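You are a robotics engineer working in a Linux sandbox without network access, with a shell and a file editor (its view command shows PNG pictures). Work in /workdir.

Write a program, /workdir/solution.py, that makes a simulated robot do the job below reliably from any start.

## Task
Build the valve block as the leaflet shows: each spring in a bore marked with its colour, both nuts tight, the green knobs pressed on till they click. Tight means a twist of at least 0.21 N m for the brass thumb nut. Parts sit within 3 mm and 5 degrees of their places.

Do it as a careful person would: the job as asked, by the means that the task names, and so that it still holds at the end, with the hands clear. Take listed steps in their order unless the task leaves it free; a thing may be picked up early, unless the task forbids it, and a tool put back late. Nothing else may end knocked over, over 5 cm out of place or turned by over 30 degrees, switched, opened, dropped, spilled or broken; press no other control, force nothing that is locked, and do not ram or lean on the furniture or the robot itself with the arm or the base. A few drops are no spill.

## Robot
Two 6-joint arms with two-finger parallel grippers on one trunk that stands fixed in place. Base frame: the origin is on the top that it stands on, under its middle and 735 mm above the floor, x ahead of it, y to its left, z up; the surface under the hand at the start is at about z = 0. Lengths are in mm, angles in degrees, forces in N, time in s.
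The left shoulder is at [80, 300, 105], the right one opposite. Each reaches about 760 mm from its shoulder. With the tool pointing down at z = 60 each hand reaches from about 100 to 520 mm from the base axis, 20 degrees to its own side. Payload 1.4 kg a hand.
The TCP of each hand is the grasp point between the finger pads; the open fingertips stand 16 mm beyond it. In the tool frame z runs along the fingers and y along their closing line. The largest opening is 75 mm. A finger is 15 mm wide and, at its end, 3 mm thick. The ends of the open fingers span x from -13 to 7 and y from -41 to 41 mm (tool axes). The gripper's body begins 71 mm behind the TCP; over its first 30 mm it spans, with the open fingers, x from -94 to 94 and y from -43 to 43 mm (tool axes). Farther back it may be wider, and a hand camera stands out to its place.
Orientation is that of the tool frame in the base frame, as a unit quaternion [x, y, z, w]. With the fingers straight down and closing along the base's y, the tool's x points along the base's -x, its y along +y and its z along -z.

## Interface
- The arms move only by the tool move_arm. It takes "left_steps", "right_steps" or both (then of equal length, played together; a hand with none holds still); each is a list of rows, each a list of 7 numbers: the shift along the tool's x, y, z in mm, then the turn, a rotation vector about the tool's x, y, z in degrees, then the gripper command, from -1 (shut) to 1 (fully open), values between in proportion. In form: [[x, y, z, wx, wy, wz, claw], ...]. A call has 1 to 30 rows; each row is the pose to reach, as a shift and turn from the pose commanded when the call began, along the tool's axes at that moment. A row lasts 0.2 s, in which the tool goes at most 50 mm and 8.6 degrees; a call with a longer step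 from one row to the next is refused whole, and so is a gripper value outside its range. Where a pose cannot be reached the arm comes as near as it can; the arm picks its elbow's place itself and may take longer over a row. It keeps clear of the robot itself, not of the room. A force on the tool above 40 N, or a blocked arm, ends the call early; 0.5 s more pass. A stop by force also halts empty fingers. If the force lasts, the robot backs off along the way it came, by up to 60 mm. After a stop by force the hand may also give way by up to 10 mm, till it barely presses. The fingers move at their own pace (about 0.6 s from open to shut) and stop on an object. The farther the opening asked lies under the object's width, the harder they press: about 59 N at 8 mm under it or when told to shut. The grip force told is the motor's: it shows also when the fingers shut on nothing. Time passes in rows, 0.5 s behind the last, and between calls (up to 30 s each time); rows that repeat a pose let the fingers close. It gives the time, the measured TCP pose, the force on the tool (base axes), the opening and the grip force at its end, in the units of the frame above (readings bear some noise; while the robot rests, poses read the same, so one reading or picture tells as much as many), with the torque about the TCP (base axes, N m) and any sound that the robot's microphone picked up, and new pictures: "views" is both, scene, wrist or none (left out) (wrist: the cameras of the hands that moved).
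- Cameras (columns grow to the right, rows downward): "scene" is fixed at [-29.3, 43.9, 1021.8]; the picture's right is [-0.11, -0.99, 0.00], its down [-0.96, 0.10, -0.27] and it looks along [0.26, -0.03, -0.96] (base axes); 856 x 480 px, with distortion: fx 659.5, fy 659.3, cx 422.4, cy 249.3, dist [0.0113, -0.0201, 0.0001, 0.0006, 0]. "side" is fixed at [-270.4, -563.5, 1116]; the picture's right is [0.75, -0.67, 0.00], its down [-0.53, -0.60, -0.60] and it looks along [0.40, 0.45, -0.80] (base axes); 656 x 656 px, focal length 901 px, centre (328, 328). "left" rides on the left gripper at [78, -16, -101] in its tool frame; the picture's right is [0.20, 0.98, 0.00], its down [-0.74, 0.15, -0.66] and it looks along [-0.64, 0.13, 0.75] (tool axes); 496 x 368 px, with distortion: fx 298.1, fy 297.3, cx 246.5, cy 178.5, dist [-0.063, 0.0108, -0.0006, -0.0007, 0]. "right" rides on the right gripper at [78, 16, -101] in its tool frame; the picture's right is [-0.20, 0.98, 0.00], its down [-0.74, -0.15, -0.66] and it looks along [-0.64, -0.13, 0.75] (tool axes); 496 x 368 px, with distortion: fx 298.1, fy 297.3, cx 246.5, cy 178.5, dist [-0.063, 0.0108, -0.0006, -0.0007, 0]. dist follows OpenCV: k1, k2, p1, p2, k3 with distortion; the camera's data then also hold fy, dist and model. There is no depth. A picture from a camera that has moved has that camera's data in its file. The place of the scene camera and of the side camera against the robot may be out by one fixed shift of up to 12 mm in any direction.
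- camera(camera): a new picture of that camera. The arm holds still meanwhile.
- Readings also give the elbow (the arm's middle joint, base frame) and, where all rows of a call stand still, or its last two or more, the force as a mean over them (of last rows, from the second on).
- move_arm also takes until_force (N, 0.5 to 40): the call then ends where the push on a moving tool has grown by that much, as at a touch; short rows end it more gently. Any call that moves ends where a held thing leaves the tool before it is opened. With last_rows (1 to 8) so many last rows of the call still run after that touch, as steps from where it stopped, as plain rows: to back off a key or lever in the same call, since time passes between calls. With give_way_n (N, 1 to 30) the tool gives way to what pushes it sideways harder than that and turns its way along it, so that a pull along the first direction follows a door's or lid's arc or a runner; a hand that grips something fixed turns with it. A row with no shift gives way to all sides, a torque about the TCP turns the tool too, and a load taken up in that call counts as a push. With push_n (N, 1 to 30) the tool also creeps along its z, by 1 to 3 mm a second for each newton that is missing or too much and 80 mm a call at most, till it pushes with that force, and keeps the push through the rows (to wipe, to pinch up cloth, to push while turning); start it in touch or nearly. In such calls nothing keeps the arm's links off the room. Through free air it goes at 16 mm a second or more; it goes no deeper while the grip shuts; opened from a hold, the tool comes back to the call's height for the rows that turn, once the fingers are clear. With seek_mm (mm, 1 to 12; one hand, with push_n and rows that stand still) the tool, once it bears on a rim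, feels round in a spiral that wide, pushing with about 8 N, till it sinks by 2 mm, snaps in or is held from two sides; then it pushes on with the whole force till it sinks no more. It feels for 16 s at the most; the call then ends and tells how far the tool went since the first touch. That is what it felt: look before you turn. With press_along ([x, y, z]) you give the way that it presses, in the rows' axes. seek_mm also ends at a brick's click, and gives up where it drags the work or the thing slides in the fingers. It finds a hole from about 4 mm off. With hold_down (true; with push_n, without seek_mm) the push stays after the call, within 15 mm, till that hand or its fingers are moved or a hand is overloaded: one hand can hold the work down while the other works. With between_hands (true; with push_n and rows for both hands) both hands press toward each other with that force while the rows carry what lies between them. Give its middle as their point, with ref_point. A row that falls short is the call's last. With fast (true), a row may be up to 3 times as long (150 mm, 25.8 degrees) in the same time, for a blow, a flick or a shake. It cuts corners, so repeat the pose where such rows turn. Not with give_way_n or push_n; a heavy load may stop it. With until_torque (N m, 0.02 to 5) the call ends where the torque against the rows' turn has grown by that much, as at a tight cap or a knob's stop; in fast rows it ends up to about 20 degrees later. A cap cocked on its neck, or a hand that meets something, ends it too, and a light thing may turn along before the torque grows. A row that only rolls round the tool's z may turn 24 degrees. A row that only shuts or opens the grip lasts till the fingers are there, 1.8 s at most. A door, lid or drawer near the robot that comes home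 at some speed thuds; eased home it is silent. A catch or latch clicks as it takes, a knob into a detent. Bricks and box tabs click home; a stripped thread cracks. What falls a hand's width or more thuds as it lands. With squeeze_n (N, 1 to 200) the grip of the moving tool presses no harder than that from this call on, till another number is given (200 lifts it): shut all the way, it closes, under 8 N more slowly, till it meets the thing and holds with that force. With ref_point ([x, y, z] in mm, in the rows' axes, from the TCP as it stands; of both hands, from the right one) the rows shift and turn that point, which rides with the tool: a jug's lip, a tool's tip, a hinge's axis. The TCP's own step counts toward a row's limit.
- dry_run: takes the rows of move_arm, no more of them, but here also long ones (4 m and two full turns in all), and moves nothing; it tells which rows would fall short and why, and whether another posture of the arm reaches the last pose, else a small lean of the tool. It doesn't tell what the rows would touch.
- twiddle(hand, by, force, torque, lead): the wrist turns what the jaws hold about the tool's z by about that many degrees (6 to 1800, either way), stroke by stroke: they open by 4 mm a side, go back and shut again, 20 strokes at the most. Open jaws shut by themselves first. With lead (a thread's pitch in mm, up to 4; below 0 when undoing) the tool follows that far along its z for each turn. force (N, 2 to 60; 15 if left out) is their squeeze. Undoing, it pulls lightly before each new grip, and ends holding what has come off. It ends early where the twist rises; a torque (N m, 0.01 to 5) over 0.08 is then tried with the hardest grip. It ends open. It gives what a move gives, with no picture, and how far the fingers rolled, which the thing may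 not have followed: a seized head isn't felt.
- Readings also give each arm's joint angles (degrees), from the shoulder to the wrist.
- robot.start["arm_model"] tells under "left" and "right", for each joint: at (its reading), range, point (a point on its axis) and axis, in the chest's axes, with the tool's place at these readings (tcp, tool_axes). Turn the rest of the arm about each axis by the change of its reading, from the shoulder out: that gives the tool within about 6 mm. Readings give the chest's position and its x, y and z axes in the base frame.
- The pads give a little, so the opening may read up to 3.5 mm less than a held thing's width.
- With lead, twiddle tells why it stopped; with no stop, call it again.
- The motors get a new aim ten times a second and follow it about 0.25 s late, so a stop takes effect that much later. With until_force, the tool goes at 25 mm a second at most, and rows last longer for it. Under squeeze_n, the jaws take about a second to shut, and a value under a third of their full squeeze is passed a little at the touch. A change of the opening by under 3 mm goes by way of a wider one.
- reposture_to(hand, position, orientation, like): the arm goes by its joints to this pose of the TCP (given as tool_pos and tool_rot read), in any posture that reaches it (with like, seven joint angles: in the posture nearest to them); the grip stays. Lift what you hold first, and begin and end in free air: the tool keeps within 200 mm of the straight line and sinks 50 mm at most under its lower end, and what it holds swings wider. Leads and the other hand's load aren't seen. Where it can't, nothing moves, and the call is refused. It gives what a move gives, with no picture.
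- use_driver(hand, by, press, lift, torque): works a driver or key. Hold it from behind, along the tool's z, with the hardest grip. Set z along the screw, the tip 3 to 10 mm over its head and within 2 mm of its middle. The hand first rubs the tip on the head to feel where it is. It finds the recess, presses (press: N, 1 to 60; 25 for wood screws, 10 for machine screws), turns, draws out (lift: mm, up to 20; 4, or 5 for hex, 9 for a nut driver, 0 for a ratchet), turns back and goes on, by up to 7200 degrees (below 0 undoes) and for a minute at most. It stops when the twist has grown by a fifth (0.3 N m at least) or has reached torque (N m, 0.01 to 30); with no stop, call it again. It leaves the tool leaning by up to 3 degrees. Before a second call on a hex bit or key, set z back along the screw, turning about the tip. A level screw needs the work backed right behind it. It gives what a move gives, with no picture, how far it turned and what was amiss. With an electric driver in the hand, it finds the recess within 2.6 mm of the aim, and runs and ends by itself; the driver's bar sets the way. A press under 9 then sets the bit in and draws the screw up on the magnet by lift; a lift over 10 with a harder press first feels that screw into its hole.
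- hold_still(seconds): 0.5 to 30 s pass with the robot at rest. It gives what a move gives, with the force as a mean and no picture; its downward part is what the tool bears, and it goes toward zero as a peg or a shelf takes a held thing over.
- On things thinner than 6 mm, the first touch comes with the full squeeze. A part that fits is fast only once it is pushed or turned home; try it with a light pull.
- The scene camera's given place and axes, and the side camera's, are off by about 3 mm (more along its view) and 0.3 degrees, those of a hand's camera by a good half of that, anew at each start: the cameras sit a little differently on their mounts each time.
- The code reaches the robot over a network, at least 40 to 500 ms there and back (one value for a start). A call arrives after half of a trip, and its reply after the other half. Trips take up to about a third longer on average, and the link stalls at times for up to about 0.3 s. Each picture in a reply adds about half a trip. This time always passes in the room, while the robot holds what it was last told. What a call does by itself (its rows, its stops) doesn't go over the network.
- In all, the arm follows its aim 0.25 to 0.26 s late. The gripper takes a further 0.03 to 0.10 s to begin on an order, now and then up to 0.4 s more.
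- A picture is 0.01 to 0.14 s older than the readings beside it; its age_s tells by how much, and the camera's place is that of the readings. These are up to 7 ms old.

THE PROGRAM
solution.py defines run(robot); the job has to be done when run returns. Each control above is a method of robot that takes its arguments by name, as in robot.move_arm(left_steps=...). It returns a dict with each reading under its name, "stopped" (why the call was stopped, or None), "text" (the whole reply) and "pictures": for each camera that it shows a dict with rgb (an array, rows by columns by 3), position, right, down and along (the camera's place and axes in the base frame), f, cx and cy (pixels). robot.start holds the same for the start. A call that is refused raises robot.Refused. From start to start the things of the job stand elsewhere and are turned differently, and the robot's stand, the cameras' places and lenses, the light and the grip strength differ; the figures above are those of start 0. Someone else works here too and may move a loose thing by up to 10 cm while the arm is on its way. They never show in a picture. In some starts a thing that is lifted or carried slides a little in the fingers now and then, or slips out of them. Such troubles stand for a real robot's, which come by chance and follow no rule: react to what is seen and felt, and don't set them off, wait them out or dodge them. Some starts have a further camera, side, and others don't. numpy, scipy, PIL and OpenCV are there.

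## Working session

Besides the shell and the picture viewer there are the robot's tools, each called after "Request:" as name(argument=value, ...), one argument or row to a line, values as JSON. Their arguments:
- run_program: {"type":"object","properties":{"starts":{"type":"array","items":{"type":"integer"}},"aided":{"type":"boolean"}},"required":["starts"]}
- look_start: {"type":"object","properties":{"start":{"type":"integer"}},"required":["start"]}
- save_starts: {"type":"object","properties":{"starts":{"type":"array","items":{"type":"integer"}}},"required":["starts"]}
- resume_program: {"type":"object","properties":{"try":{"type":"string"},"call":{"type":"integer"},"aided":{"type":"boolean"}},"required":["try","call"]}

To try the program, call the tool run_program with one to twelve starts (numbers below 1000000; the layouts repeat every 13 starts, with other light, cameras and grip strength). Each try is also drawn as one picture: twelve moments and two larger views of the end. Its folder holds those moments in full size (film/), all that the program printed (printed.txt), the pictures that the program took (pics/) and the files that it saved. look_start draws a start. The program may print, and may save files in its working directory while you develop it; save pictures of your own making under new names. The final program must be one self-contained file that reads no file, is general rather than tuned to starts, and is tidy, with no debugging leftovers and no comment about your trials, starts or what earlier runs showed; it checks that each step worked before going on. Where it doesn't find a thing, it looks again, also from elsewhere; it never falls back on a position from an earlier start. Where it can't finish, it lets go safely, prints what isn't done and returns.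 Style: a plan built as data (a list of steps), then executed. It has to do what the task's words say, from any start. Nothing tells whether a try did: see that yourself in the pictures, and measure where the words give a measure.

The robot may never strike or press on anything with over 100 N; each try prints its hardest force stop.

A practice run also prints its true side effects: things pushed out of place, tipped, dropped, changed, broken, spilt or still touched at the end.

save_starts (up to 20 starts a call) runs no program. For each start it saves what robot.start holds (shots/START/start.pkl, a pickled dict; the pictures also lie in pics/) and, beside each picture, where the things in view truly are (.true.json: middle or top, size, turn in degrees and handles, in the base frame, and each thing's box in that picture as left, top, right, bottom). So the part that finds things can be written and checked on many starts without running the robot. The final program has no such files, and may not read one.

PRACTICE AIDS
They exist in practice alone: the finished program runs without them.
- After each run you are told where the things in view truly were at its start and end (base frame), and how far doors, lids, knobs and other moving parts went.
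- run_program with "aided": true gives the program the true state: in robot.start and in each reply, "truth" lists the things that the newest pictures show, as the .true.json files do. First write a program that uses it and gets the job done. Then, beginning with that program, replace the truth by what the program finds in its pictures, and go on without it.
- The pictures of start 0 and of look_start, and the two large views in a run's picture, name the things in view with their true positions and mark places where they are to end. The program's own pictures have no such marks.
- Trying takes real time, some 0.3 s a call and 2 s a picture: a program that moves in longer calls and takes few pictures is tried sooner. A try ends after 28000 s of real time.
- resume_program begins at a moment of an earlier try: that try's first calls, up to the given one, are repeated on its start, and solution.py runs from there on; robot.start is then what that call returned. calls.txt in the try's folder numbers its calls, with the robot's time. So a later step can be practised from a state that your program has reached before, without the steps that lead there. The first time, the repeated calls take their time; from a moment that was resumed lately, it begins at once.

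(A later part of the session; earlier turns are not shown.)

Request:
run_program(
  starts=[102,90,115,103],
)

```text
start 102: the program ran to its end; ended at 1931 s after 710 calls; force stops 0; side effects: none; picture: runs/038_start102/film.png
truly, at the start (base frame, mm): valve liner middle [113.0, 455.0, 22.0], turned 57.0 degrees; valve spring middle [234.0, -125.0, 29.0], turned -90.0 degrees; valve spool middle [286.0, -85.0, 37.0], turned -90.0 degrees; valve liner middle [337.0, 150.0, 22.0], turned 81.0 degrees; valve spring middle [234.0, -85.0, 29.0], turned -90.0 degrees; valve spool middle [286.0, -125.0, 37.0], turned -90.0 degrees; valve liner middle [399.0, 141.0, 22.0], turned 137.0 degrees; valve spring middle [234.0, -165.0, 29.0], turned -90.0 degrees; valve spool middle [286.0, -165.0, 37.0], turned -90.0 degrees; valve liner middle [345.0, 84.0, 22.0], turned 134.0 degrees; valve spring middle [234.0, -205.0, 29.0], turned -90.0 degrees; valve spool middle [286.0, -205.0, 37.0], turned -90.0 degrees; fibre gasket middle [351.0, 327.0, 15.0], turned -94.0 degrees; valve cover middle [265.0, 351.0, 6.0], turned 88.0 degrees; spool knob middle [365.0, -240.0, 8.0], turned 21.0 degrees; spool knob middle [400.0, -104.0, 8.0], turned 51.0 degrees
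truly, at the end (base frame, mm): valve liner middle [260.0, 157.0, 30.0], turned -13.0 degrees; valve spring middle [259.0, 43.0, 17.0], turned -150.0 degrees; valve spool middle [260.0, 43.0, 58.0], turned -119.0 degrees; valve spring middle [260.0, 80.0, 17.0], turned -80.0 degrees; valve spool middle [260.0, 81.0, 58.0], turned -40.0 degrees; valve spring middle [261.0, 119.0, 17.0], turned -29.0 degrees; valve spool middle [260.0, 119.0, 58.0], turned -90.0 degrees; valve spring middle [260.0, 158.0, 17.0], turned -24.0 degrees; valve spool middle [260.0, 157.0, 58.0], turned -90.0 degrees; fibre gasket middle [261.0, 100.0, 51.0], turned 90.0 degrees; valve cover middle [261.0, 100.0, 58.0], turned -90.0 degrees; spool knob middle [260.0, 119.0, 88.0], turned 162.0 degrees; spool knob middle [260.0, 43.0, 88.0], turned 41.0 degrees; spool knob middle [260.0, 81.0, 88.0], turned 57.0 degrees; spool knob middle [260.0, 157.0, 88.0], turned 67.0 degrees; brass thumb nut middle [260.0, 0.0, 71.0], turned -101.0 degrees
left 0 calls 710 wall 2040 cpu 191
TROUBLE call 101 liner 19.0: the liner is not where it was

start 90: the program ran to its end; ended at 1576 s after 666 calls; force stops 0; side effects: none; picture: runs/038_start90/film.png
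truly, at the start (base frame, mm): valve liner middle [83.0, 566.0, 22.0], turned 108.0 degrees; valve spring middle [266.0, 143.0, 29.0], turned -92.0 degrees; valve spool middle [319.0, 181.0, 37.0], turned -92.0 degrees; valve liner middle [242.0, 611.0, 22.0], turned -157.0 degrees; valve spring middle [267.0, 183.0, 29.0], turned -92.0 degrees; valve spool middle [318.0, 141.0, 37.0], turned -92.0 degrees; valve liner middle [142.0, 446.0, 22.0], turned 64.0 degrees; valve spring middle [264.0, 103.0, 29.0], turned -92.0 degrees; valve spool middle [316.0, 101.0, 37.0], turned -92.0 degrees; valve liner middle [333.0, 423.0, 22.0], turned -126.0 degrees; valve spool middle [315.0, 61.0, 37.0], turned -92.0 degrees; fibre gasket middle [341.0, 595.0, 15.0], turned -91.0 degrees; valve cover middle [413.0, 340.0, 6.0], turned 98.0 degrees; spool knob middle [182.0, 298.0, 8.0], turned 120.0 degrees; spool knob middle [103.0, 136.0, 8.0], turned 151.0 degrees; spool knob middle [451.0, 64.0, 8.0], turned 149.0 degrees
truly, at the end (base frame, mm): valve liner middle [260.0, 381.0, 30.0], turned 29.0 degrees; valve spring middle [260.0, 457.0, 17.0], turned -64.0 degrees; valve spool middle [260.0, 457.0, 58.0], turned -80.0 degrees; valve liner middle [260.0, 419.0, 30.0], turned 143.0 degrees; valve spring middle [260.0, 419.0, 17.0], turned -64.0 degrees; valve spool middle [260.0, 419.0, 58.0], turned -61.0 degrees; valve liner middle [260.0, 457.0, 30.0], turned 15.0 degrees; valve spring middle [260.0, 381.0, 17.0], turned -52.0 degrees; valve spool middle [260.0, 343.0, 58.0], turned -72.0 degrees; valve liner middle [260.0, 343.0, 30.0], turned -131.0 degrees; valve spool middle [260.0, 381.0, 58.0], turned -122.0 degrees; fibre gasket middle [260.0, 399.0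, 51.0], turned -90.0 degrees; valve cover middle [261.0, 400.0, 58.0], turned -90.0 degrees; spool knob middle [260.0, 381.0, 88.0], turned -161.0 degrees; spool knob middle [260.0, 343.0, 88.0], turned -168.0 degrees; spool knob middle [260.0, 457.0, 88.0], turned 179.0 degrees
left 0 calls 666 wall 1620 cpu 104
TROUBLE call 68 liner -57.0: the liner is not where it was

start 115: the program ran to its end; ended at 2514 s after 821 calls; force stops 0; side effects: none; picture: runs/038_start115/film.png
truly, at the start (base frame, mm): valve liner middle [113.0, 455.0, 22.0], turned 57.0 degrees; valve spring middle [234.0, -125.0, 29.0], turned -90.0 degrees; valve spool middle [286.0, -85.0, 37.0], turned -90.0 degrees; valve liner middle [337.0, 150.0, 22.0], turned 81.0 degrees; valve spring middle [234.0, -85.0, 29.0], turned -90.0 degrees; valve spool middle [286.0, -125.0, 37.0], turned -90.0 degrees; valve liner middle [399.0, 141.0, 22.0], turned 137.0 degrees; valve spring middle [234.0, -165.0, 29.0], turned -90.0 degrees; valve spool middle [286.0, -165.0, 37.0], turned -90.0 degrees; valve liner middle [345.0, 84.0, 22.0], turned 134.0 degrees; valve spring middle [234.0, -205.0, 29.0], turned -90.0 degrees; valve spool middle [286.0, -205.0, 37.0], turned -90.0 degrees; fibre gasket middle [351.0, 327.0, 15.0], turned -94.0 degrees; valve cover middle [265.0, 351.0, 6.0], turned 88.0 degrees; spool knob middle [365.0, -240.0, 8.0], turned 21.0 degrees; spool knob middle [400.0, -104.0, 8.0], turned 51.0 degrees
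truly, at the end (base frame, mm): valve liner middle [260.0, 157.0, 30.0], turned -14.0 degrees; valve spring middle [260.0, 44.0, 17.0], turned -140.0 degrees; valve spool middle [260.0, 81.0, 58.0], turned -39.0 degrees; valve spring middle [259.0, 118.0, 17.0], turned -79.0 degrees; valve spool middle [260.0, 43.0, 58.0], turned -119.0 degrees; valve liner middle [260.0, 119.0, 30.0], turned 157.0 degrees; valve spring middle [260.0, 81.0, 17.0], turned 41.0 degrees; valve spool middle [260.0, 119.0, 58.0], turned -79.0 degrees; valve spring middle [259.0, 158.0, 17.0], turned -33.0 degrees; valve spool middle [260.0, 157.0, 58.0], turned -89.0 degrees; fibre gasket middle [260.0, 100.0, 51.0], turned 90.0 degrees; valve cover middle [260.0, 100.0, 58.0], turned -90.0 degrees; spool knob middle [260.0, 119.0, 88.0], turned 3.0 degrees; spool knob middle [260.0, 43.0, 88.0], turned 41.0 degrees; spool knob middle [260.0, 81.0, 88.0], turned 57.0 degrees; spool knob middle [260.0, 157.0, 88.0], turned 67.0 degrees
left 0 calls 821 wall 2491 cpu 277
TROUBLE call 406 nut 100.0: there is no room to grip the nut
TROUBLE call 679 knob 19.0: the knob slipped out of the right hand

start 103: the program ran to its end; ended at 1484 s after 603 calls; force stops 0; side effects: none; picture: runs/038_start103/film.png
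truly, at the start (base frame, mm): valve liner middle [83.0, 566.0, 22.0], turned 108.0 degrees; valve spring middle [266.0, 143.0, 29.0], turned -92.0 degrees; valve spool middle [319.0, 181.0, 37.0], turned -92.0 degrees; valve liner middle [242.0, 611.0, 22.0], turned -157.0 degrees; valve spring middle [267.0, 183.0, 29.0], turned -92.0 degrees; valve spool middle [318.0, 141.0, 37.0], turned -92.0 degrees; valve liner middle [142.0, 446.0, 22.0], turned 64.0 degrees; valve spring middle [264.0, 103.0, 29.0], turned -92.0 degrees; valve spool middle [316.0, 101.0, 37.0], turned -92.0 degrees; valve liner middle [333.0, 423.0, 22.0], turned -126.0 degrees; valve spring middle [263.0, 63.0, 29.0], turned -92.0 degrees; valve spool middle [315.0, 61.0, 37.0], turned -92.0 degrees; fibre gasket middle [341.0, 595.0, 15.0], turned -91.0 degrees; valve cover middle [413.0, 340.0, 6.0], turned 98.0 degrees; spool knob middle [182.0, 298.0, 8.0], turned 120.0 degrees; spool knob middle [103.0, 136.0, 8.0], turned 151.0 degrees
truly, at the end (base frame, mm): valve liner middle [260.0, 381.0, 30.0], turned 28.0 degrees; valve spring middle [260.0, 457.0, 17.0], turned -64.0 degrees; valve spool middle [260.0, 381.0, 58.0], turned -72.0 degrees; valve liner middle [260.0, 419.0, 30.0], turned 143.0 degrees; valve spring middle [259.0, 419.0, 17.0], turned -66.0 degrees; valve spool middle [260.0, 343.0, 58.0], turned -62.0 degrees; valve liner middle [260.0, 457.0, 30.0], turned 5.0 degrees; valve spring middle [260.0, 381.0, 17.0], turned -53.0 degrees; valve spool middle [260.0, 457.0, 58.0], turned -82.0 degrees; valve liner middle [260.0, 343.0, 30.0], turned -146.0 degrees; valve spring middle [260.0, 342.0, 17.0], turned -42.0 degrees; valve spool middle [260.0, 419.0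, 58.0], turned -122.0 degrees; fibre gasket middle [259.0, 400.0, 51.0], turned -90.0 degrees; valve cover middle [260.0, 400.0, 58.0], turned -90.0 degrees; spool knob middle [260.0, 381.0, 88.0], turned -161.0 degrees; spool knob middle [260.0, 343.0, 88.0], turned -169.0 degrees
left 0 calls 603 wall 1631 cpu 90
TROUBLE call 382 nut 100.0: there is no room to grip the nut
TROUBLE call 385 nut 100.0: the left arm was kept from its goal
```

```bash
cd /workdir && for s in 102 115 103 90; do echo == $s; grep -n -i -E "drag|relay|TROUBLE" runs/038_start$s/dev.txt | cut -c1-220; cat runs/038_start$s/printed.txt | cut -c1-200; done; python3 t38.py 2>/dev/null | tail -5; cat t38.py
```

```text
== 102
48:## TROUBLE call 101 liner 19.0: the liner is not where it was
274:## drag nut [ 147.21 -297.53    0.  ] by [35.69  4.7   0.  ] left tool z [-0.34 -0.63 -0.7 ] call 472
278:  dragged [36.71  9.12 -8.54] [-2.0, 5.5, -0.9]
280:## relay nut [ 146.07 -299.2     8.  ] [ 0. -0.  1.] -> [330. 100.   0.] [ 0. -0.  1.] call 490
left 0 calls 710 wall 2040 cpu 191
TROUBLE call 101 liner 19.0: the liner is not where it was
== 115
255:## relay nut [ 148. -302.    8.] [0. 0. 1.] -> [330. 100.   0.] [ 0. -0.  1.] call 404
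259:## TROUBLE call 406 nut 100.0: there is no room to grip the nut
262:## drag nut [ 148.48 -299.81    0.01] by [35.69  4.7   0.  ] left tool z [-0.34 -0.63 -0.7 ] call 412
266:  dragged [ 34.09   8.51 -10.17] [0.4, 0.5, -0.9]
269:## drag nut [ 145.61 -301.89    0.  ] by [35.69 -4.7   0.  ] left tool z [-0.34 -0.63 -0.7 ] call 432
273:  dragged [34.28 -0.51 -9.93] [-3.9, 7.8, -0.3]
276:## drag nut [ 144.1  -302.44    0.  ] by [35.69 -4.7   0.  ] left tool z [-0.34 -0.63 -0.7 ] call 452
280:  dragged [32.73 -2.55 -7.85] [-2.5, 4.9, -1.1]
282:## relay nut [ 163.85 -296.9    16.71] [ 0.98 -0.2  -0.  ] -> [324.86  93.87  12.63] [ 0.64  0.77 -0.  ] call 468
290:## relay nut [325.97 100.9   13.4 ] [ 0.62  0.79 -0.  ] -> [189.21 100.29   1.3 ] [ 0.1  -0.04  0.99] call 486
362:## TROUBLE call 679 knob 19.0: the knob slipped out of the right hand
377:## relay knob [ 347.5  -254.53    7.5 ] [ 0.  0. -1.] -> [373.75 113.51  11.34] [-0.5   0.87 -0.04] call 744
385:## relay knob [366.63 116.9   11.13] [-0.59  0.81  0.02] -> [170.   152.5   10.78] [-0.    1.    0.02] call 761
393:## relay knob [168.95 160.3   11.01] [-0.01  1.   -0.  ] -> [331.17 101.39   2.47] [-0.16 -0.19  0.97] call 776
left 0 calls 821 wall 2491 cpu 277
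TROUBLE call 406 nut 100.0: there is no room to grip the nut
TROUBLE call 679 knob 19.0: the knob slipped out of the right hand
== 103
256:## TROUBLE call 382 nut 100.0: there is no room to grip the nut
261:## TROUBLE call 385 nut 100.0: the left arm was kept from its goal
left 0 calls 603 wall 1631 cpu 90
TROUBLE call 382 nut 100.0: there is no room to grip the nut
TROUBLE call 385 nut 100.0: the left arm was kept from its goal
== 90
18:## TROUBLE call 68 liner -57.0: the liner is not where it was
left 0 calls 666 wall 1620 cpu 104
TROUBLE call 68 liner -57.0: the liner is not where it was
87 max force [(5, 600), (4, 644), (4, 601), (4, 119), (4, 342), (4, 316)]
    liner right merit 0.92 score 0.88 [176. 124.   0.] tilt 0 yaw 150 gape 43 119 -3.53 7 0.2  0.56] [-0.6, -3.0, 1.0, -1.0, 0.8, 0.1, -3.1, -0.5]
88 max force [(7, 573), (5, 557), (5, 116), (5, 240), (5, 67), (5, 500)]
89 max force [(26, 584), (25, 1029), (25, 954), (25, 731), (24, 879), (24, 656)]
    nut right merit 0.25 score 0.87 [ 145.73 -300.62    0.  ] tilt 25 yaw -36 gape 45 501 -4.58  0.37 -4.43] [-0.2, 0.0, 5.8, 5.2, 7.7, 0.2, 0.5, 0.2]
from dv import *
import re
for s in range(78,90):
    d='runs/037_start%d'%s; T=open(d+'/dev.txt').read(); L=load(d)
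    F=[(max(abs(np.array(r[h+'_ft_force']))),n,h,r[h+'_ft_force'],r[h+'_tool_pos']) for n,(_,_,r) in enumerate(L) for h in HANDS if h+'_ft_force' in r]
    print(s,'max force',[(round(f[0]),f[1]) for f in sorted(F)[::-1][:6]])
    for m in re.finditer(r'  pick (.*) call (\d+)\n(?:  .*\n){0,3}?  reached \[(.*)\]\n  width (.*)',T):
        z=float(m[3].split()[2])
        if z<-3.4 and s!=89 or -5<z<-4:
            n=int(m[2]); h='left' if 'left' in m[1] else 'right'
            print('   ',m[1],n,z,m[4][-12:],[L[k][2][h+'_ft_force'][2] for k in range(n+1,n+9) if h+'_ft_force' in L[k][2]])
```

View /workdir/runs/038_start115/film.png

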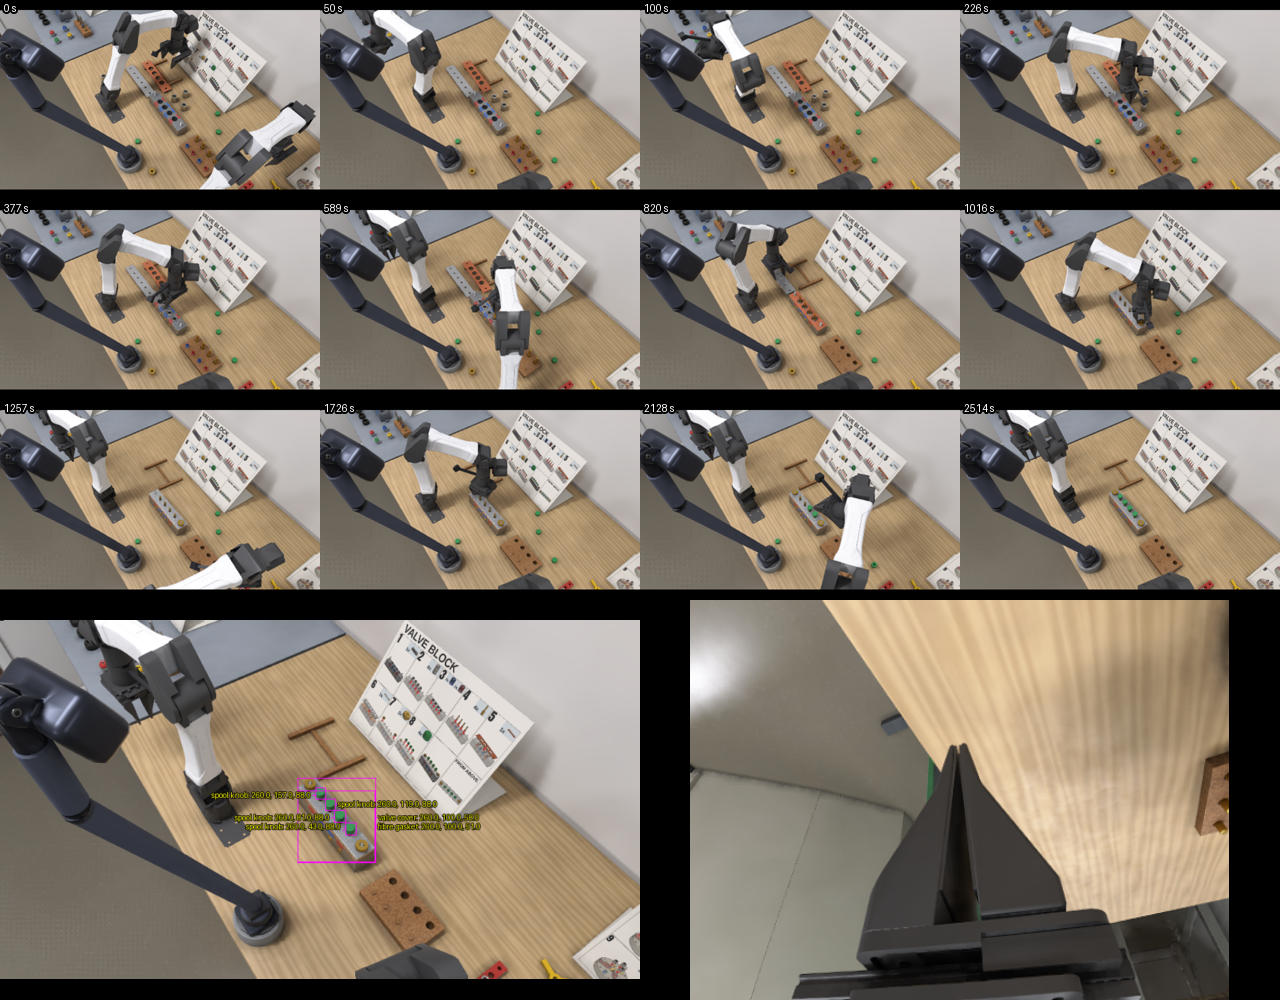

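```bash
cd /workdir; sed -n 270,290p runs/038_start102/dev.txt | cut -c1-220; echo; sed -n 250,300p runs/038_start115/dev.txt | cut -c1-220; echo; sed -n 250,270p runs/038_start103/dev.txt | cut -c1-220; cat t24.py; cat dv.py
```

```text
  body 0.98 43 [ 1.37  0.01 -0.5 ] [0.05 0.05 0.06]
  height nut 0.78 43 [-0.11  0.55 -0.39]
Step(action='screw on', kind='nut', x=100.0) call 468 t 1327.1 943.1
  examine nut [ 145.67 -300.55    8.  ] [(0.91, array([ 147.22, -297.53,    8.  ]), array([0., 0., 1.]), -14)] call 472
## drag nut [ 147.21 -297.53    0.  ] by [35.69  4.7   0.  ] left tool z [-0.34 -0.63 -0.7 ] call 472
  sight nut 0.89 49 [2.89 2.83 0.48] [-0.09  0.05  0.  ]
  over [1.8  1.09 8.28]
  touch [ 3.25 -1.73 -0.58] [2.4, -4.3, -0.1]
  dragged [36.71  9.12 -8.54] [-2.0, 5.5, -0.9]
  examine nut [ 186.82 -285.56    8.48] [(0.85, array([ 146.07, -299.2 ,    8.  ]), array([ 0., -0.,  1.]), -5)] call 490
## relay nut [ 146.07 -299.2     8.  ] [ 0. -0.  1.] -> [330. 100.   0.] [ 0. -0.  1.] call 490
  pick nut right merit 0.08 score 0.85 [ 146.07 -299.2     0.  ] tilt 16 yaw -35 gape 36 call 490
  sight nut 0.96 53 [-1.01  0.33 -0.12] [-0.   -0.01  0.  ]
  reached [-0.15  0.42 -1.17]
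  width 27.0 32.6 [-0.13  0.82 -1.18]
  grip 0.82 32 [-0.23  0.04  0.22] [0.   0.01 0.  ] w 27.0 | slid 0.95 35 [0.49 0.01 0.99] 6.8
  grip 0.87 34 [-0.04 -0.02  0.03] [-0.   -0.01 -0.  ] w 27.0 | slid 0.95 36 [-1.33  0.08 -0.27] -7.0
  examine nut [329.96 100.32   8.  ] [(0.85, array([331.73,  98.86,   8.  ]), array([-0., -0.,  1.]), 6)] call 506
  pick nut left merit 0.98 score 1.00 [331.73  98.86   0.  ] tilt 0 yaw -34 gape 45 call 506
  sight nut 0.76 42 [ 0.19  1.05 -0.04] [-0.  0. -0.]
  reached [-0.59  0.47 -1.53]

   twist 8 0.57 0.43 
  tight after turns 6.3
  body 0.95 37 [ 0.2  -1.03  0.39] [-0.   -0.02 -0.02]
  height nut 0.98 54 [-0.14  0.39 -0.98]
Step(action='screw on', kind='nut', x=100.0) call 404 t 1143.4 741.9
## relay nut [ 148. -302.    8.] [0. 0. 1.] -> [330. 100.   0.] [ 0. -0.  1.] call 404
  pick nut right merit 0.14 score 0.59 [ 148. -302.    0.] tilt 16 yaw -40 gape 45 call 404
  sight nut 0.93 51 [-2.5   3.55 -0.09] [-0.01 -0.01  0.  ]
screw on the nut: there is no room to grip the nut
## TROUBLE call 406 nut 100.0: there is no room to grip the nut
Step(action='screw on', kind='nut', x=100.0) call 406 t 1160.1 1164.5
  examine nut [ 145.5  -298.45    7.91] [(0.88, array([ 148.48, -299.81,    8.01]), array([-0.,  0.,  1.]), -47)] call 412
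## drag nut [ 148.48 -299.81    0.01] by [35.69  4.7   0.  ] left tool z [-0.34 -0.63 -0.7 ] call 412
  sight nut 0.75 40 [0.08 3.19 0.9 ] [-0.07  0.05 -0.  ]
  over [0.21 0.24 3.53]
  touch [ 0.83 -1.59 -0.6 ] [1.5, -3.0, 0.4]
  dragged [ 34.09   8.51 -10.17] [0.4, 0.5, -0.9]
  examine nut [ 182.66 -288.1     8.91] [(0.86, array([ 143.85, -300.88,    8.  ]), array([-0., -0.,  1.]), -5)] call 426
  examine nut [ 143.85 -300.88    8.  ] [(0.89, array([ 145.61, -301.89,    8.  ]), array([-0.,  0.,  1.]), -7)] call 432
## drag nut [ 145.61 -301.89    0.  ] by [35.69 -4.7   0.  ] left tool z [-0.34 -0.63 -0.7 ] call 432
  sight nut 0.74 39 [0.61 3.44 1.18] [-0.08  0.05  0.  ]
  over [-0.13  0.4   0.46]
  touch [-0.33 -0.57 -0.42] [2.2, -0.4, 0.2]
  dragged [34.28 -0.51 -9.93] [-3.9, 7.8, -0.3]
  examine nut [ 180.51 -298.94    9.18] [(0.87, array([ 142.7 , -301.14,    8.  ]), array([0., 0., 1.]), 7)] call 446
  examine nut [ 142.7  -301.14    8.  ] [(0.89, array([ 144.09, -302.44,    8.  ]), array([-0.,  0.,  1.]), 9)] call 452
## drag nut [ 144.1  -302.44    0.  ] by [35.69 -4.7   0.  ] left tool z [-0.34 -0.63 -0.7 ] call 452
  sight nut 0.75 41 [0.31 3.75 1.1 ] [-0.1   0.02 -0.  ]
  over [0.07 0.23 2.11]
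  touch [ 0.29 -2.41 -2.59] [1.7, -2.8, 1.6]
  dragged [32.73 -2.55 -7.85] [-2.5, 4.9, -1.1]
  examine nut [ 177.14 -301.22    9.1 ] [(0.85, array([ 163.85, -296.9 ,   16.71]), array([ 0.98, -0.2 , -0.  ]), 166)] call 468
## relay nut [ 163.85 -296.9    16.71] [ 0.98 -0.2  -0.  ] -> [324.86  93.87  12.63] [ 0.64  0.77 -0.  ] call 468
  pick nut left merit 0.21 score 0.59 [ 156.01 -295.3    16.71] tilt 90 yaw 166 gape 34 call 468
  sight nut 0.81 25 [-0.22  4.28 -0.19] [ 0.    0.01 -0.05]
  reached [ 1.47  0.55 -3.68]
  width 14.3 36.3 [-0.09  0.01 -0.02]
  grip 0.21 4 [ 1.52 -0.    0.3 ] [ 0. -0. -0.] w 14.3 | slid 0.82 18 [-2.14 -0.24  6.56] -6.9
  grip 0.73 16 [-0.46 -0.21  0.13] [-0.  0. -0.] w 14.3 | slid 0.74 17 [-0.97 -0.17  1.71] -0.0
  examine nut [328.   100.88  13.4 ] [(0.85, array([325.97, 100.9 ,  13.4 ]), array([ 0.62,  0.79, -0.  ]), -124)] call 486
## relay nut [325.97 100.9   13.4 ] [ 0.62  0.79 -0.  ] -> [189.21 100.29   1.3 ] [ 0.1  -0.04  0.99] call 486
  pick nut left merit 0.56 score 1.00 [321.04  94.6   13.4 ] tilt 54 yaw -124 gape 45 call 486
  sight nut 0.5 25 [0.64 1.16 0.02] [-0.    0.   -0.24]
  reached [ 1.33 -0.46  0.49]
  width 26.6 36.1 [0.06 0.78 1.78]
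  grip 0.45 14 [0.88 0.   0.24] [-0.   -0.04  0.  ] w 26.6 | slid 0.58 19 [-0.34  0.02  3.16] -7.0
  grip 0.39 12 [-0.02  0.   -0.01] [-0.01  0.03  0.  ] w 26.6 | slid 0.41 19 [-0.99  0.07  2.55] -8.0
  examine nut [190.44  98.48   8.  ] [(0.77, array([191.05,  97.93,   8.  ]), array([-0., -0.,  1.]), -31)] call 501
  pick nut left merit 0.93 score 1.00 [191.06  97.93   0.  ] tilt 0 yaw -141 gape 45 call 501
  sight nut 0.78 43 [-0.14  0.45 -0.04] [ 0. -0.  0.]
  reached [ 0.12 -0.8   1.14]

  body 0.88 90 [-0.52 -0.24 -0.77] [ 0.07 -0.13 -0.03]
  height nut 0.8 44 [-0.33 -0.29 -0.24]
Step(action='screw on', kind='nut', x=100.0) call 380 t 986.4 200.1
  pick nut left merit 0.18 score 0.75 [122. 376.   0.] tilt 16 yaw 0 gape 45 call 380
  sight nut 0.87 48 [-3.76 -1.83  0.38] [-0.  0.  0.]
screw on the nut: there is no room to grip the nut
## TROUBLE call 382 nut 100.0: there is no room to grip the nut
Step(action='screw on', kind='nut', x=100.0) call 382 t 1002.6 200.1
  pick nut left merit 0.13 score 0.75 [118.24 374.17   0.38] tilt 16 yaw -0 gape 36 call 382
  sight nut 0.96 53 [ 0.14 -0.09  0.25] [-0.01 -0.    0.  ]
screw on the nut: the left arm was kept from its goal
## TROUBLE call 385 nut 100.0: the left arm was kept from its goal
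Step(action='screw on', kind='nut', x=100.0) call 385 t 1016.3 200.1
  pick nut left merit 0.06 score 0.75 [118.38 374.08   0.63] tilt 33 yaw 70 gape 36 call 385
  sight nut 0.91 41 [0.96 0.49 0.36] [-0.01 -0.01 -0.  ]
  reached [-0.44 -0.69  0.76]
  width 26.8 34.1 [-0.45 -0.8   0.76]
  grip 0.97 31 [ 0.01 -0.12 -0.48] [-0.01  0.05 -0.  ] w 26.8 | slid 0.92 35 [ 1.81  0.   -0.83] 6.1
  grip 1.0 32 [-0.05 -0.09 -0.05] [-0.01  0.   -0.  ] w 26.8 | slid 1.0 37 [1.18 0.04 0.52] 5.9
  body 0.85 128 [-0.3   0.74 -0.52] [ 0.01 -0.05  0.  ]
  grip 1.0 32 [ 0.01 -0.   -0.01] [-0. -0. -0.] w 26.8 | slid 1.0 37 [0.95 0.05 0.43] 4.4
from dv import *
def resumed(d):
    L=load(d); st=pickle.load(open(d+'/states.pkl','rb')); job=load_state(None,d+'/states.pkl',10**6); V=[]
    n0=st[-1]['n']-(len(L)-1) if len(sys.argv)<99 else 0
    return L,job,n0
def views_at(d,n0,a,b):
    L=load(d); job=load_state(None,d+'/states.pkl',10**6); V=[]
    for n,(name,kw,r) in enumerate(L):
        for h in HANDS:
            if n and a<=n+n0<=b and h in r.get('pictures',{}):
                arm=job.bench.arms[h]
                k=n
                while 'left_tool_pos' not in L[k][2]: k-=1
                arm.take_readings(L[k][2]); v=arm.view(r['pictures'][h]); v.n=n+n0; V.append(v)
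    return job,V
import sys
if __name__=='__main__':
    d,n0,a,b=sys.argv[1],*map(int,sys.argv[2:5]); job,V=views_at(d,n0,a,b)
    if len(sys.argv)>5: p=np.array(list(map(float,sys.argv[5:8]))); sheet([label(crop(v,p,40,3),v.n) for v in V],cols=4)
    else: sheet([label(v.rgb,v.n) for v in V],cols=4,scale=.6)
from lib import *
import pickle,glob,os
from scipy.optimize import least_squares
np.set_printoptions(precision=2,suppress=True,linewidth=170)
def load(d,most=10**6):
    if isinstance(d,int): d=glob.glob(f'runs/{d:03d}_*')[0]
    out=[]
    with open(d+'/log.pkl','rb') as f:
        while len(out)<most:
            try: out.append(pickle.load(f))
            except Exception: break
    return out
class Fake:
    def __init__(s,start): s.start=start
def views_of(L):
    arms={h:Arm(Fake(L[0][2]),h) for h in HANDS}; V=[]
    for n,(name,kw,r) in enumerate(L):
        if 'left_tool_pos' in r:
            for a in arms.values(): a.take_readings(r)
        for h in HANDS:
            if n and h in r.get('pictures',{}):
                v=arms[h].view(r['pictures'][h]); v.n=n; v.width=arms[h].width; V.append(v)
    return arms,V
def sheet(ims,name='v/a.png',cols=4,scale=1):
    ims=[np.clip(i,0,255).astype(np.uint8) for i in ims]; ims=[cv2.cvtColor(i,cv2.COLOR_GRAY2RGB) if i.ndim==2 else i for i in ims]
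    ims+=[ims[0]*0]*(-len(ims)%cols)
    W=np.vstack([np.hstack(ims[i:i+cols]) for i in range(0,len(ims),cols)])
    if scale!=1: W=cv2.resize(W,None,fx=scale,fy=scale,interpolation=cv2.INTER_AREA if scale<1 else cv2.INTER_CUBIC)
    cv2.imwrite(name,W[...,::-1])
def label(im,t,at=(4,14),c=(255,255,0)):
    im=np.ascontiguousarray(np.clip(im,0,255).astype(np.uint8)); cv2.putText(im,str(t),at,0,.5,c,1); return im
def draw_outline(image, view, outline, F, colour=(255, 255, 0), zoom=1):
    shape = outline(apply(inv(F),view.pose[:3,3])) if callable(outline) else outline
    for part in shape.parts:
        for u in view.project(apply(F, part[0])):
            if np.abs(u).max() < 3000:
                cv2.circle(image, tuple(int(a) for a in (u + 0.5) * zoom), 1 if zoom > 1 else 0, colour, -1)
def ortho(V,x0,x1,y0,y1,z=0,res=1.0,how='median'):
    xs=np.arange(x1,x0,-res); ys=np.arange(y1,y0,-res); P=np.stack(list(np.meshgrid(xs,ys,indexing='ij'))+[np.full((len(xs),len(ys)),z)],-1)
    best=np.full(P.shape[:2],-1.); out=np.zeros(P.shape[:2]+(3,),np.float32)
    for v in V:
        uv=v.project(P); ok=v.sees(uv); sc=unit(v.pose[:3,3]-P)[...,2]*ok-(~ok)*5
        m=sc>best; out[m]=sample(v.rgb,uv[m]); best[m]=sc[m]
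    return out
def replay(d,nsurvey=None):
    """calibrated scout from a log"""
    L=load(d); arms,V=views_of(L); b=Bench(arms); sc=Scout(b)
    tags=pickle.load(open(d+'/tags.pkl','rb')) if os.path.exists(d+'/tags.pkl') else []
    sc.views=[v for v in V if (not tags or v.n<tags[0][0])][:nsurvey]
    for v in sc.views: sc.note_body(v)
    sc.adjust(); sc.adjust()
    for v in V:
        replace_view(v); v.free=gripper_mask(v,v.arm.mount,v.width)
    return L,sc,V,tags
def crop(v,p,half=50,zoom=3,im=None):
    u=v.project(np.asarray(p,float)); M=np.array([[zoom,0,(half-u[0])*zoom],[0,zoom,(half-u[1])*zoom]])
    return cv2.warpAffine(v.rgb if im is None else im,M,(int(2*half*zoom),)*2,flags=cv2.INTER_CUBIC)
def closeups():
    D=pickle.load(open('close.pkl','rb'))
    for s,k,P,v in D: v.rgb=v.rgb.astype(np.float32); v.free=v.free.astype(np.float32)
    return D
def residuals(v,o,F,reach=3):
    out=[]
    for part in o.parts:
        at,uv,n,w=match_edges(v,Outline([part]),inv(v.pose)@F,reach); m=w>.5
        if m.sum()<2: out.append(np.nan); continue
        P=apply(F,at[m]); out.append(np.median(((uv[m]-v.project(P))*n[m]).sum(1)*np.linalg.norm(P-v.pose[:3,3],axis=1)/298))
    return out
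def track(d,first=0,last=999):
    """per call: commanded minus read joints (deg)"""
    L=load(d); cmd={h:read_pose(L[0][2],h) for h in HANDS}; arms={h:Arm(Fake(L[0][2]),h) for h in HANDS}; prev={h:arms[h].read for h in HANDS}
    for n,(name,kw,r) in enumerate(L):
        if name=='reposture_to': cmd[kw['hand']]=frame(Rotation.from_quat(kw['orientation']).as_matrix(),kw['position'])
        if name!='move_arm': continue
        for h in HANDS:
            if h+'_steps' in kw:
                s=np.array(kw[h+'_steps'][-1]); cmd[h]=cmd[h]@frame(rot(np.radians(s[3:6])),s[:3]); arms[h].take_readings(r)
                q=inverse(h,cmd[h])
                if first<=n<=last: print(n,h[0],len(kw[h+'_steps']),'t%.1f'%r['time'],'moved',np.degrees(arms[h].read-prev[h]),'lag',np.degrees(q-arms[h].read),'w',r[h+'_width'],r['stopped'] or '')
                prev[h]=arms[h].read
def chart_image(b,zoom=3,x0=-130,x1=640,y0=-720,y1=720):
    H=b.height; im=np.zeros(H.shape+(3,),np.uint8); im[:]=(90,90,90); im[b.bare]=(200,180,140); im[H==20]=(150,80,40)
    m=(H>0)&(H!=20); im[m]=np.c_[np.clip(H[m]*2,0,255),0*H[m],np.full(m.sum(),120)]
    im=np.ascontiguousarray(cv2.resize(im,None,fx=zoom,fy=zoom,interpolation=cv2.INTER_NEAREST))
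    px=lambda p:(int((p[1]-b.grid.low[1])/5*zoom+zoom/2),int((p[0]-b.grid.low[0])/5*zoom+zoom/2))
    C={'liner':(255,255,255),'red spring':(255,0,0),'blue spring':(0,0,255),'spool':(255,200,0),'nut':(255,255,0),'knob':(0,200,0),'gasket':(255,100,0),'cover':(0,255,255)}
    for p in b.parts+[b.body]:
        k=getattr(p,'kind',None)
        if k and k.steps: cv2.circle(im,px(p.pose[:3,3]),int(k.radius/5*zoom),C[k.name],-1)
        else: cv2.polylines(im,[np.array([px(apply(p.pose,(x,y,0))) for x,y in((116,25),(116,-25),(-116,-25),(-116,25))])],True,C[k.name] if k else (0,0,0),2)
    a,c=px((x0,y0)),px((x1,y1)); return im[a[1]:c[1],a[0]:c[0]][::-1,::-1]
import json
def truth(s): return json.load(open(glob.glob(f'shots/{s%13}/pics/*scene*.true.json')[0]))['things']
def surveyed(d,nv=34):
    L=load(d); arms,V=views_of(L); b=Bench(arms); sc=Scout(b); sc.views=V[:nv]
    for v in sc.views: sc.note_body(v)
    sc.adjust(); return L,sc,V
```

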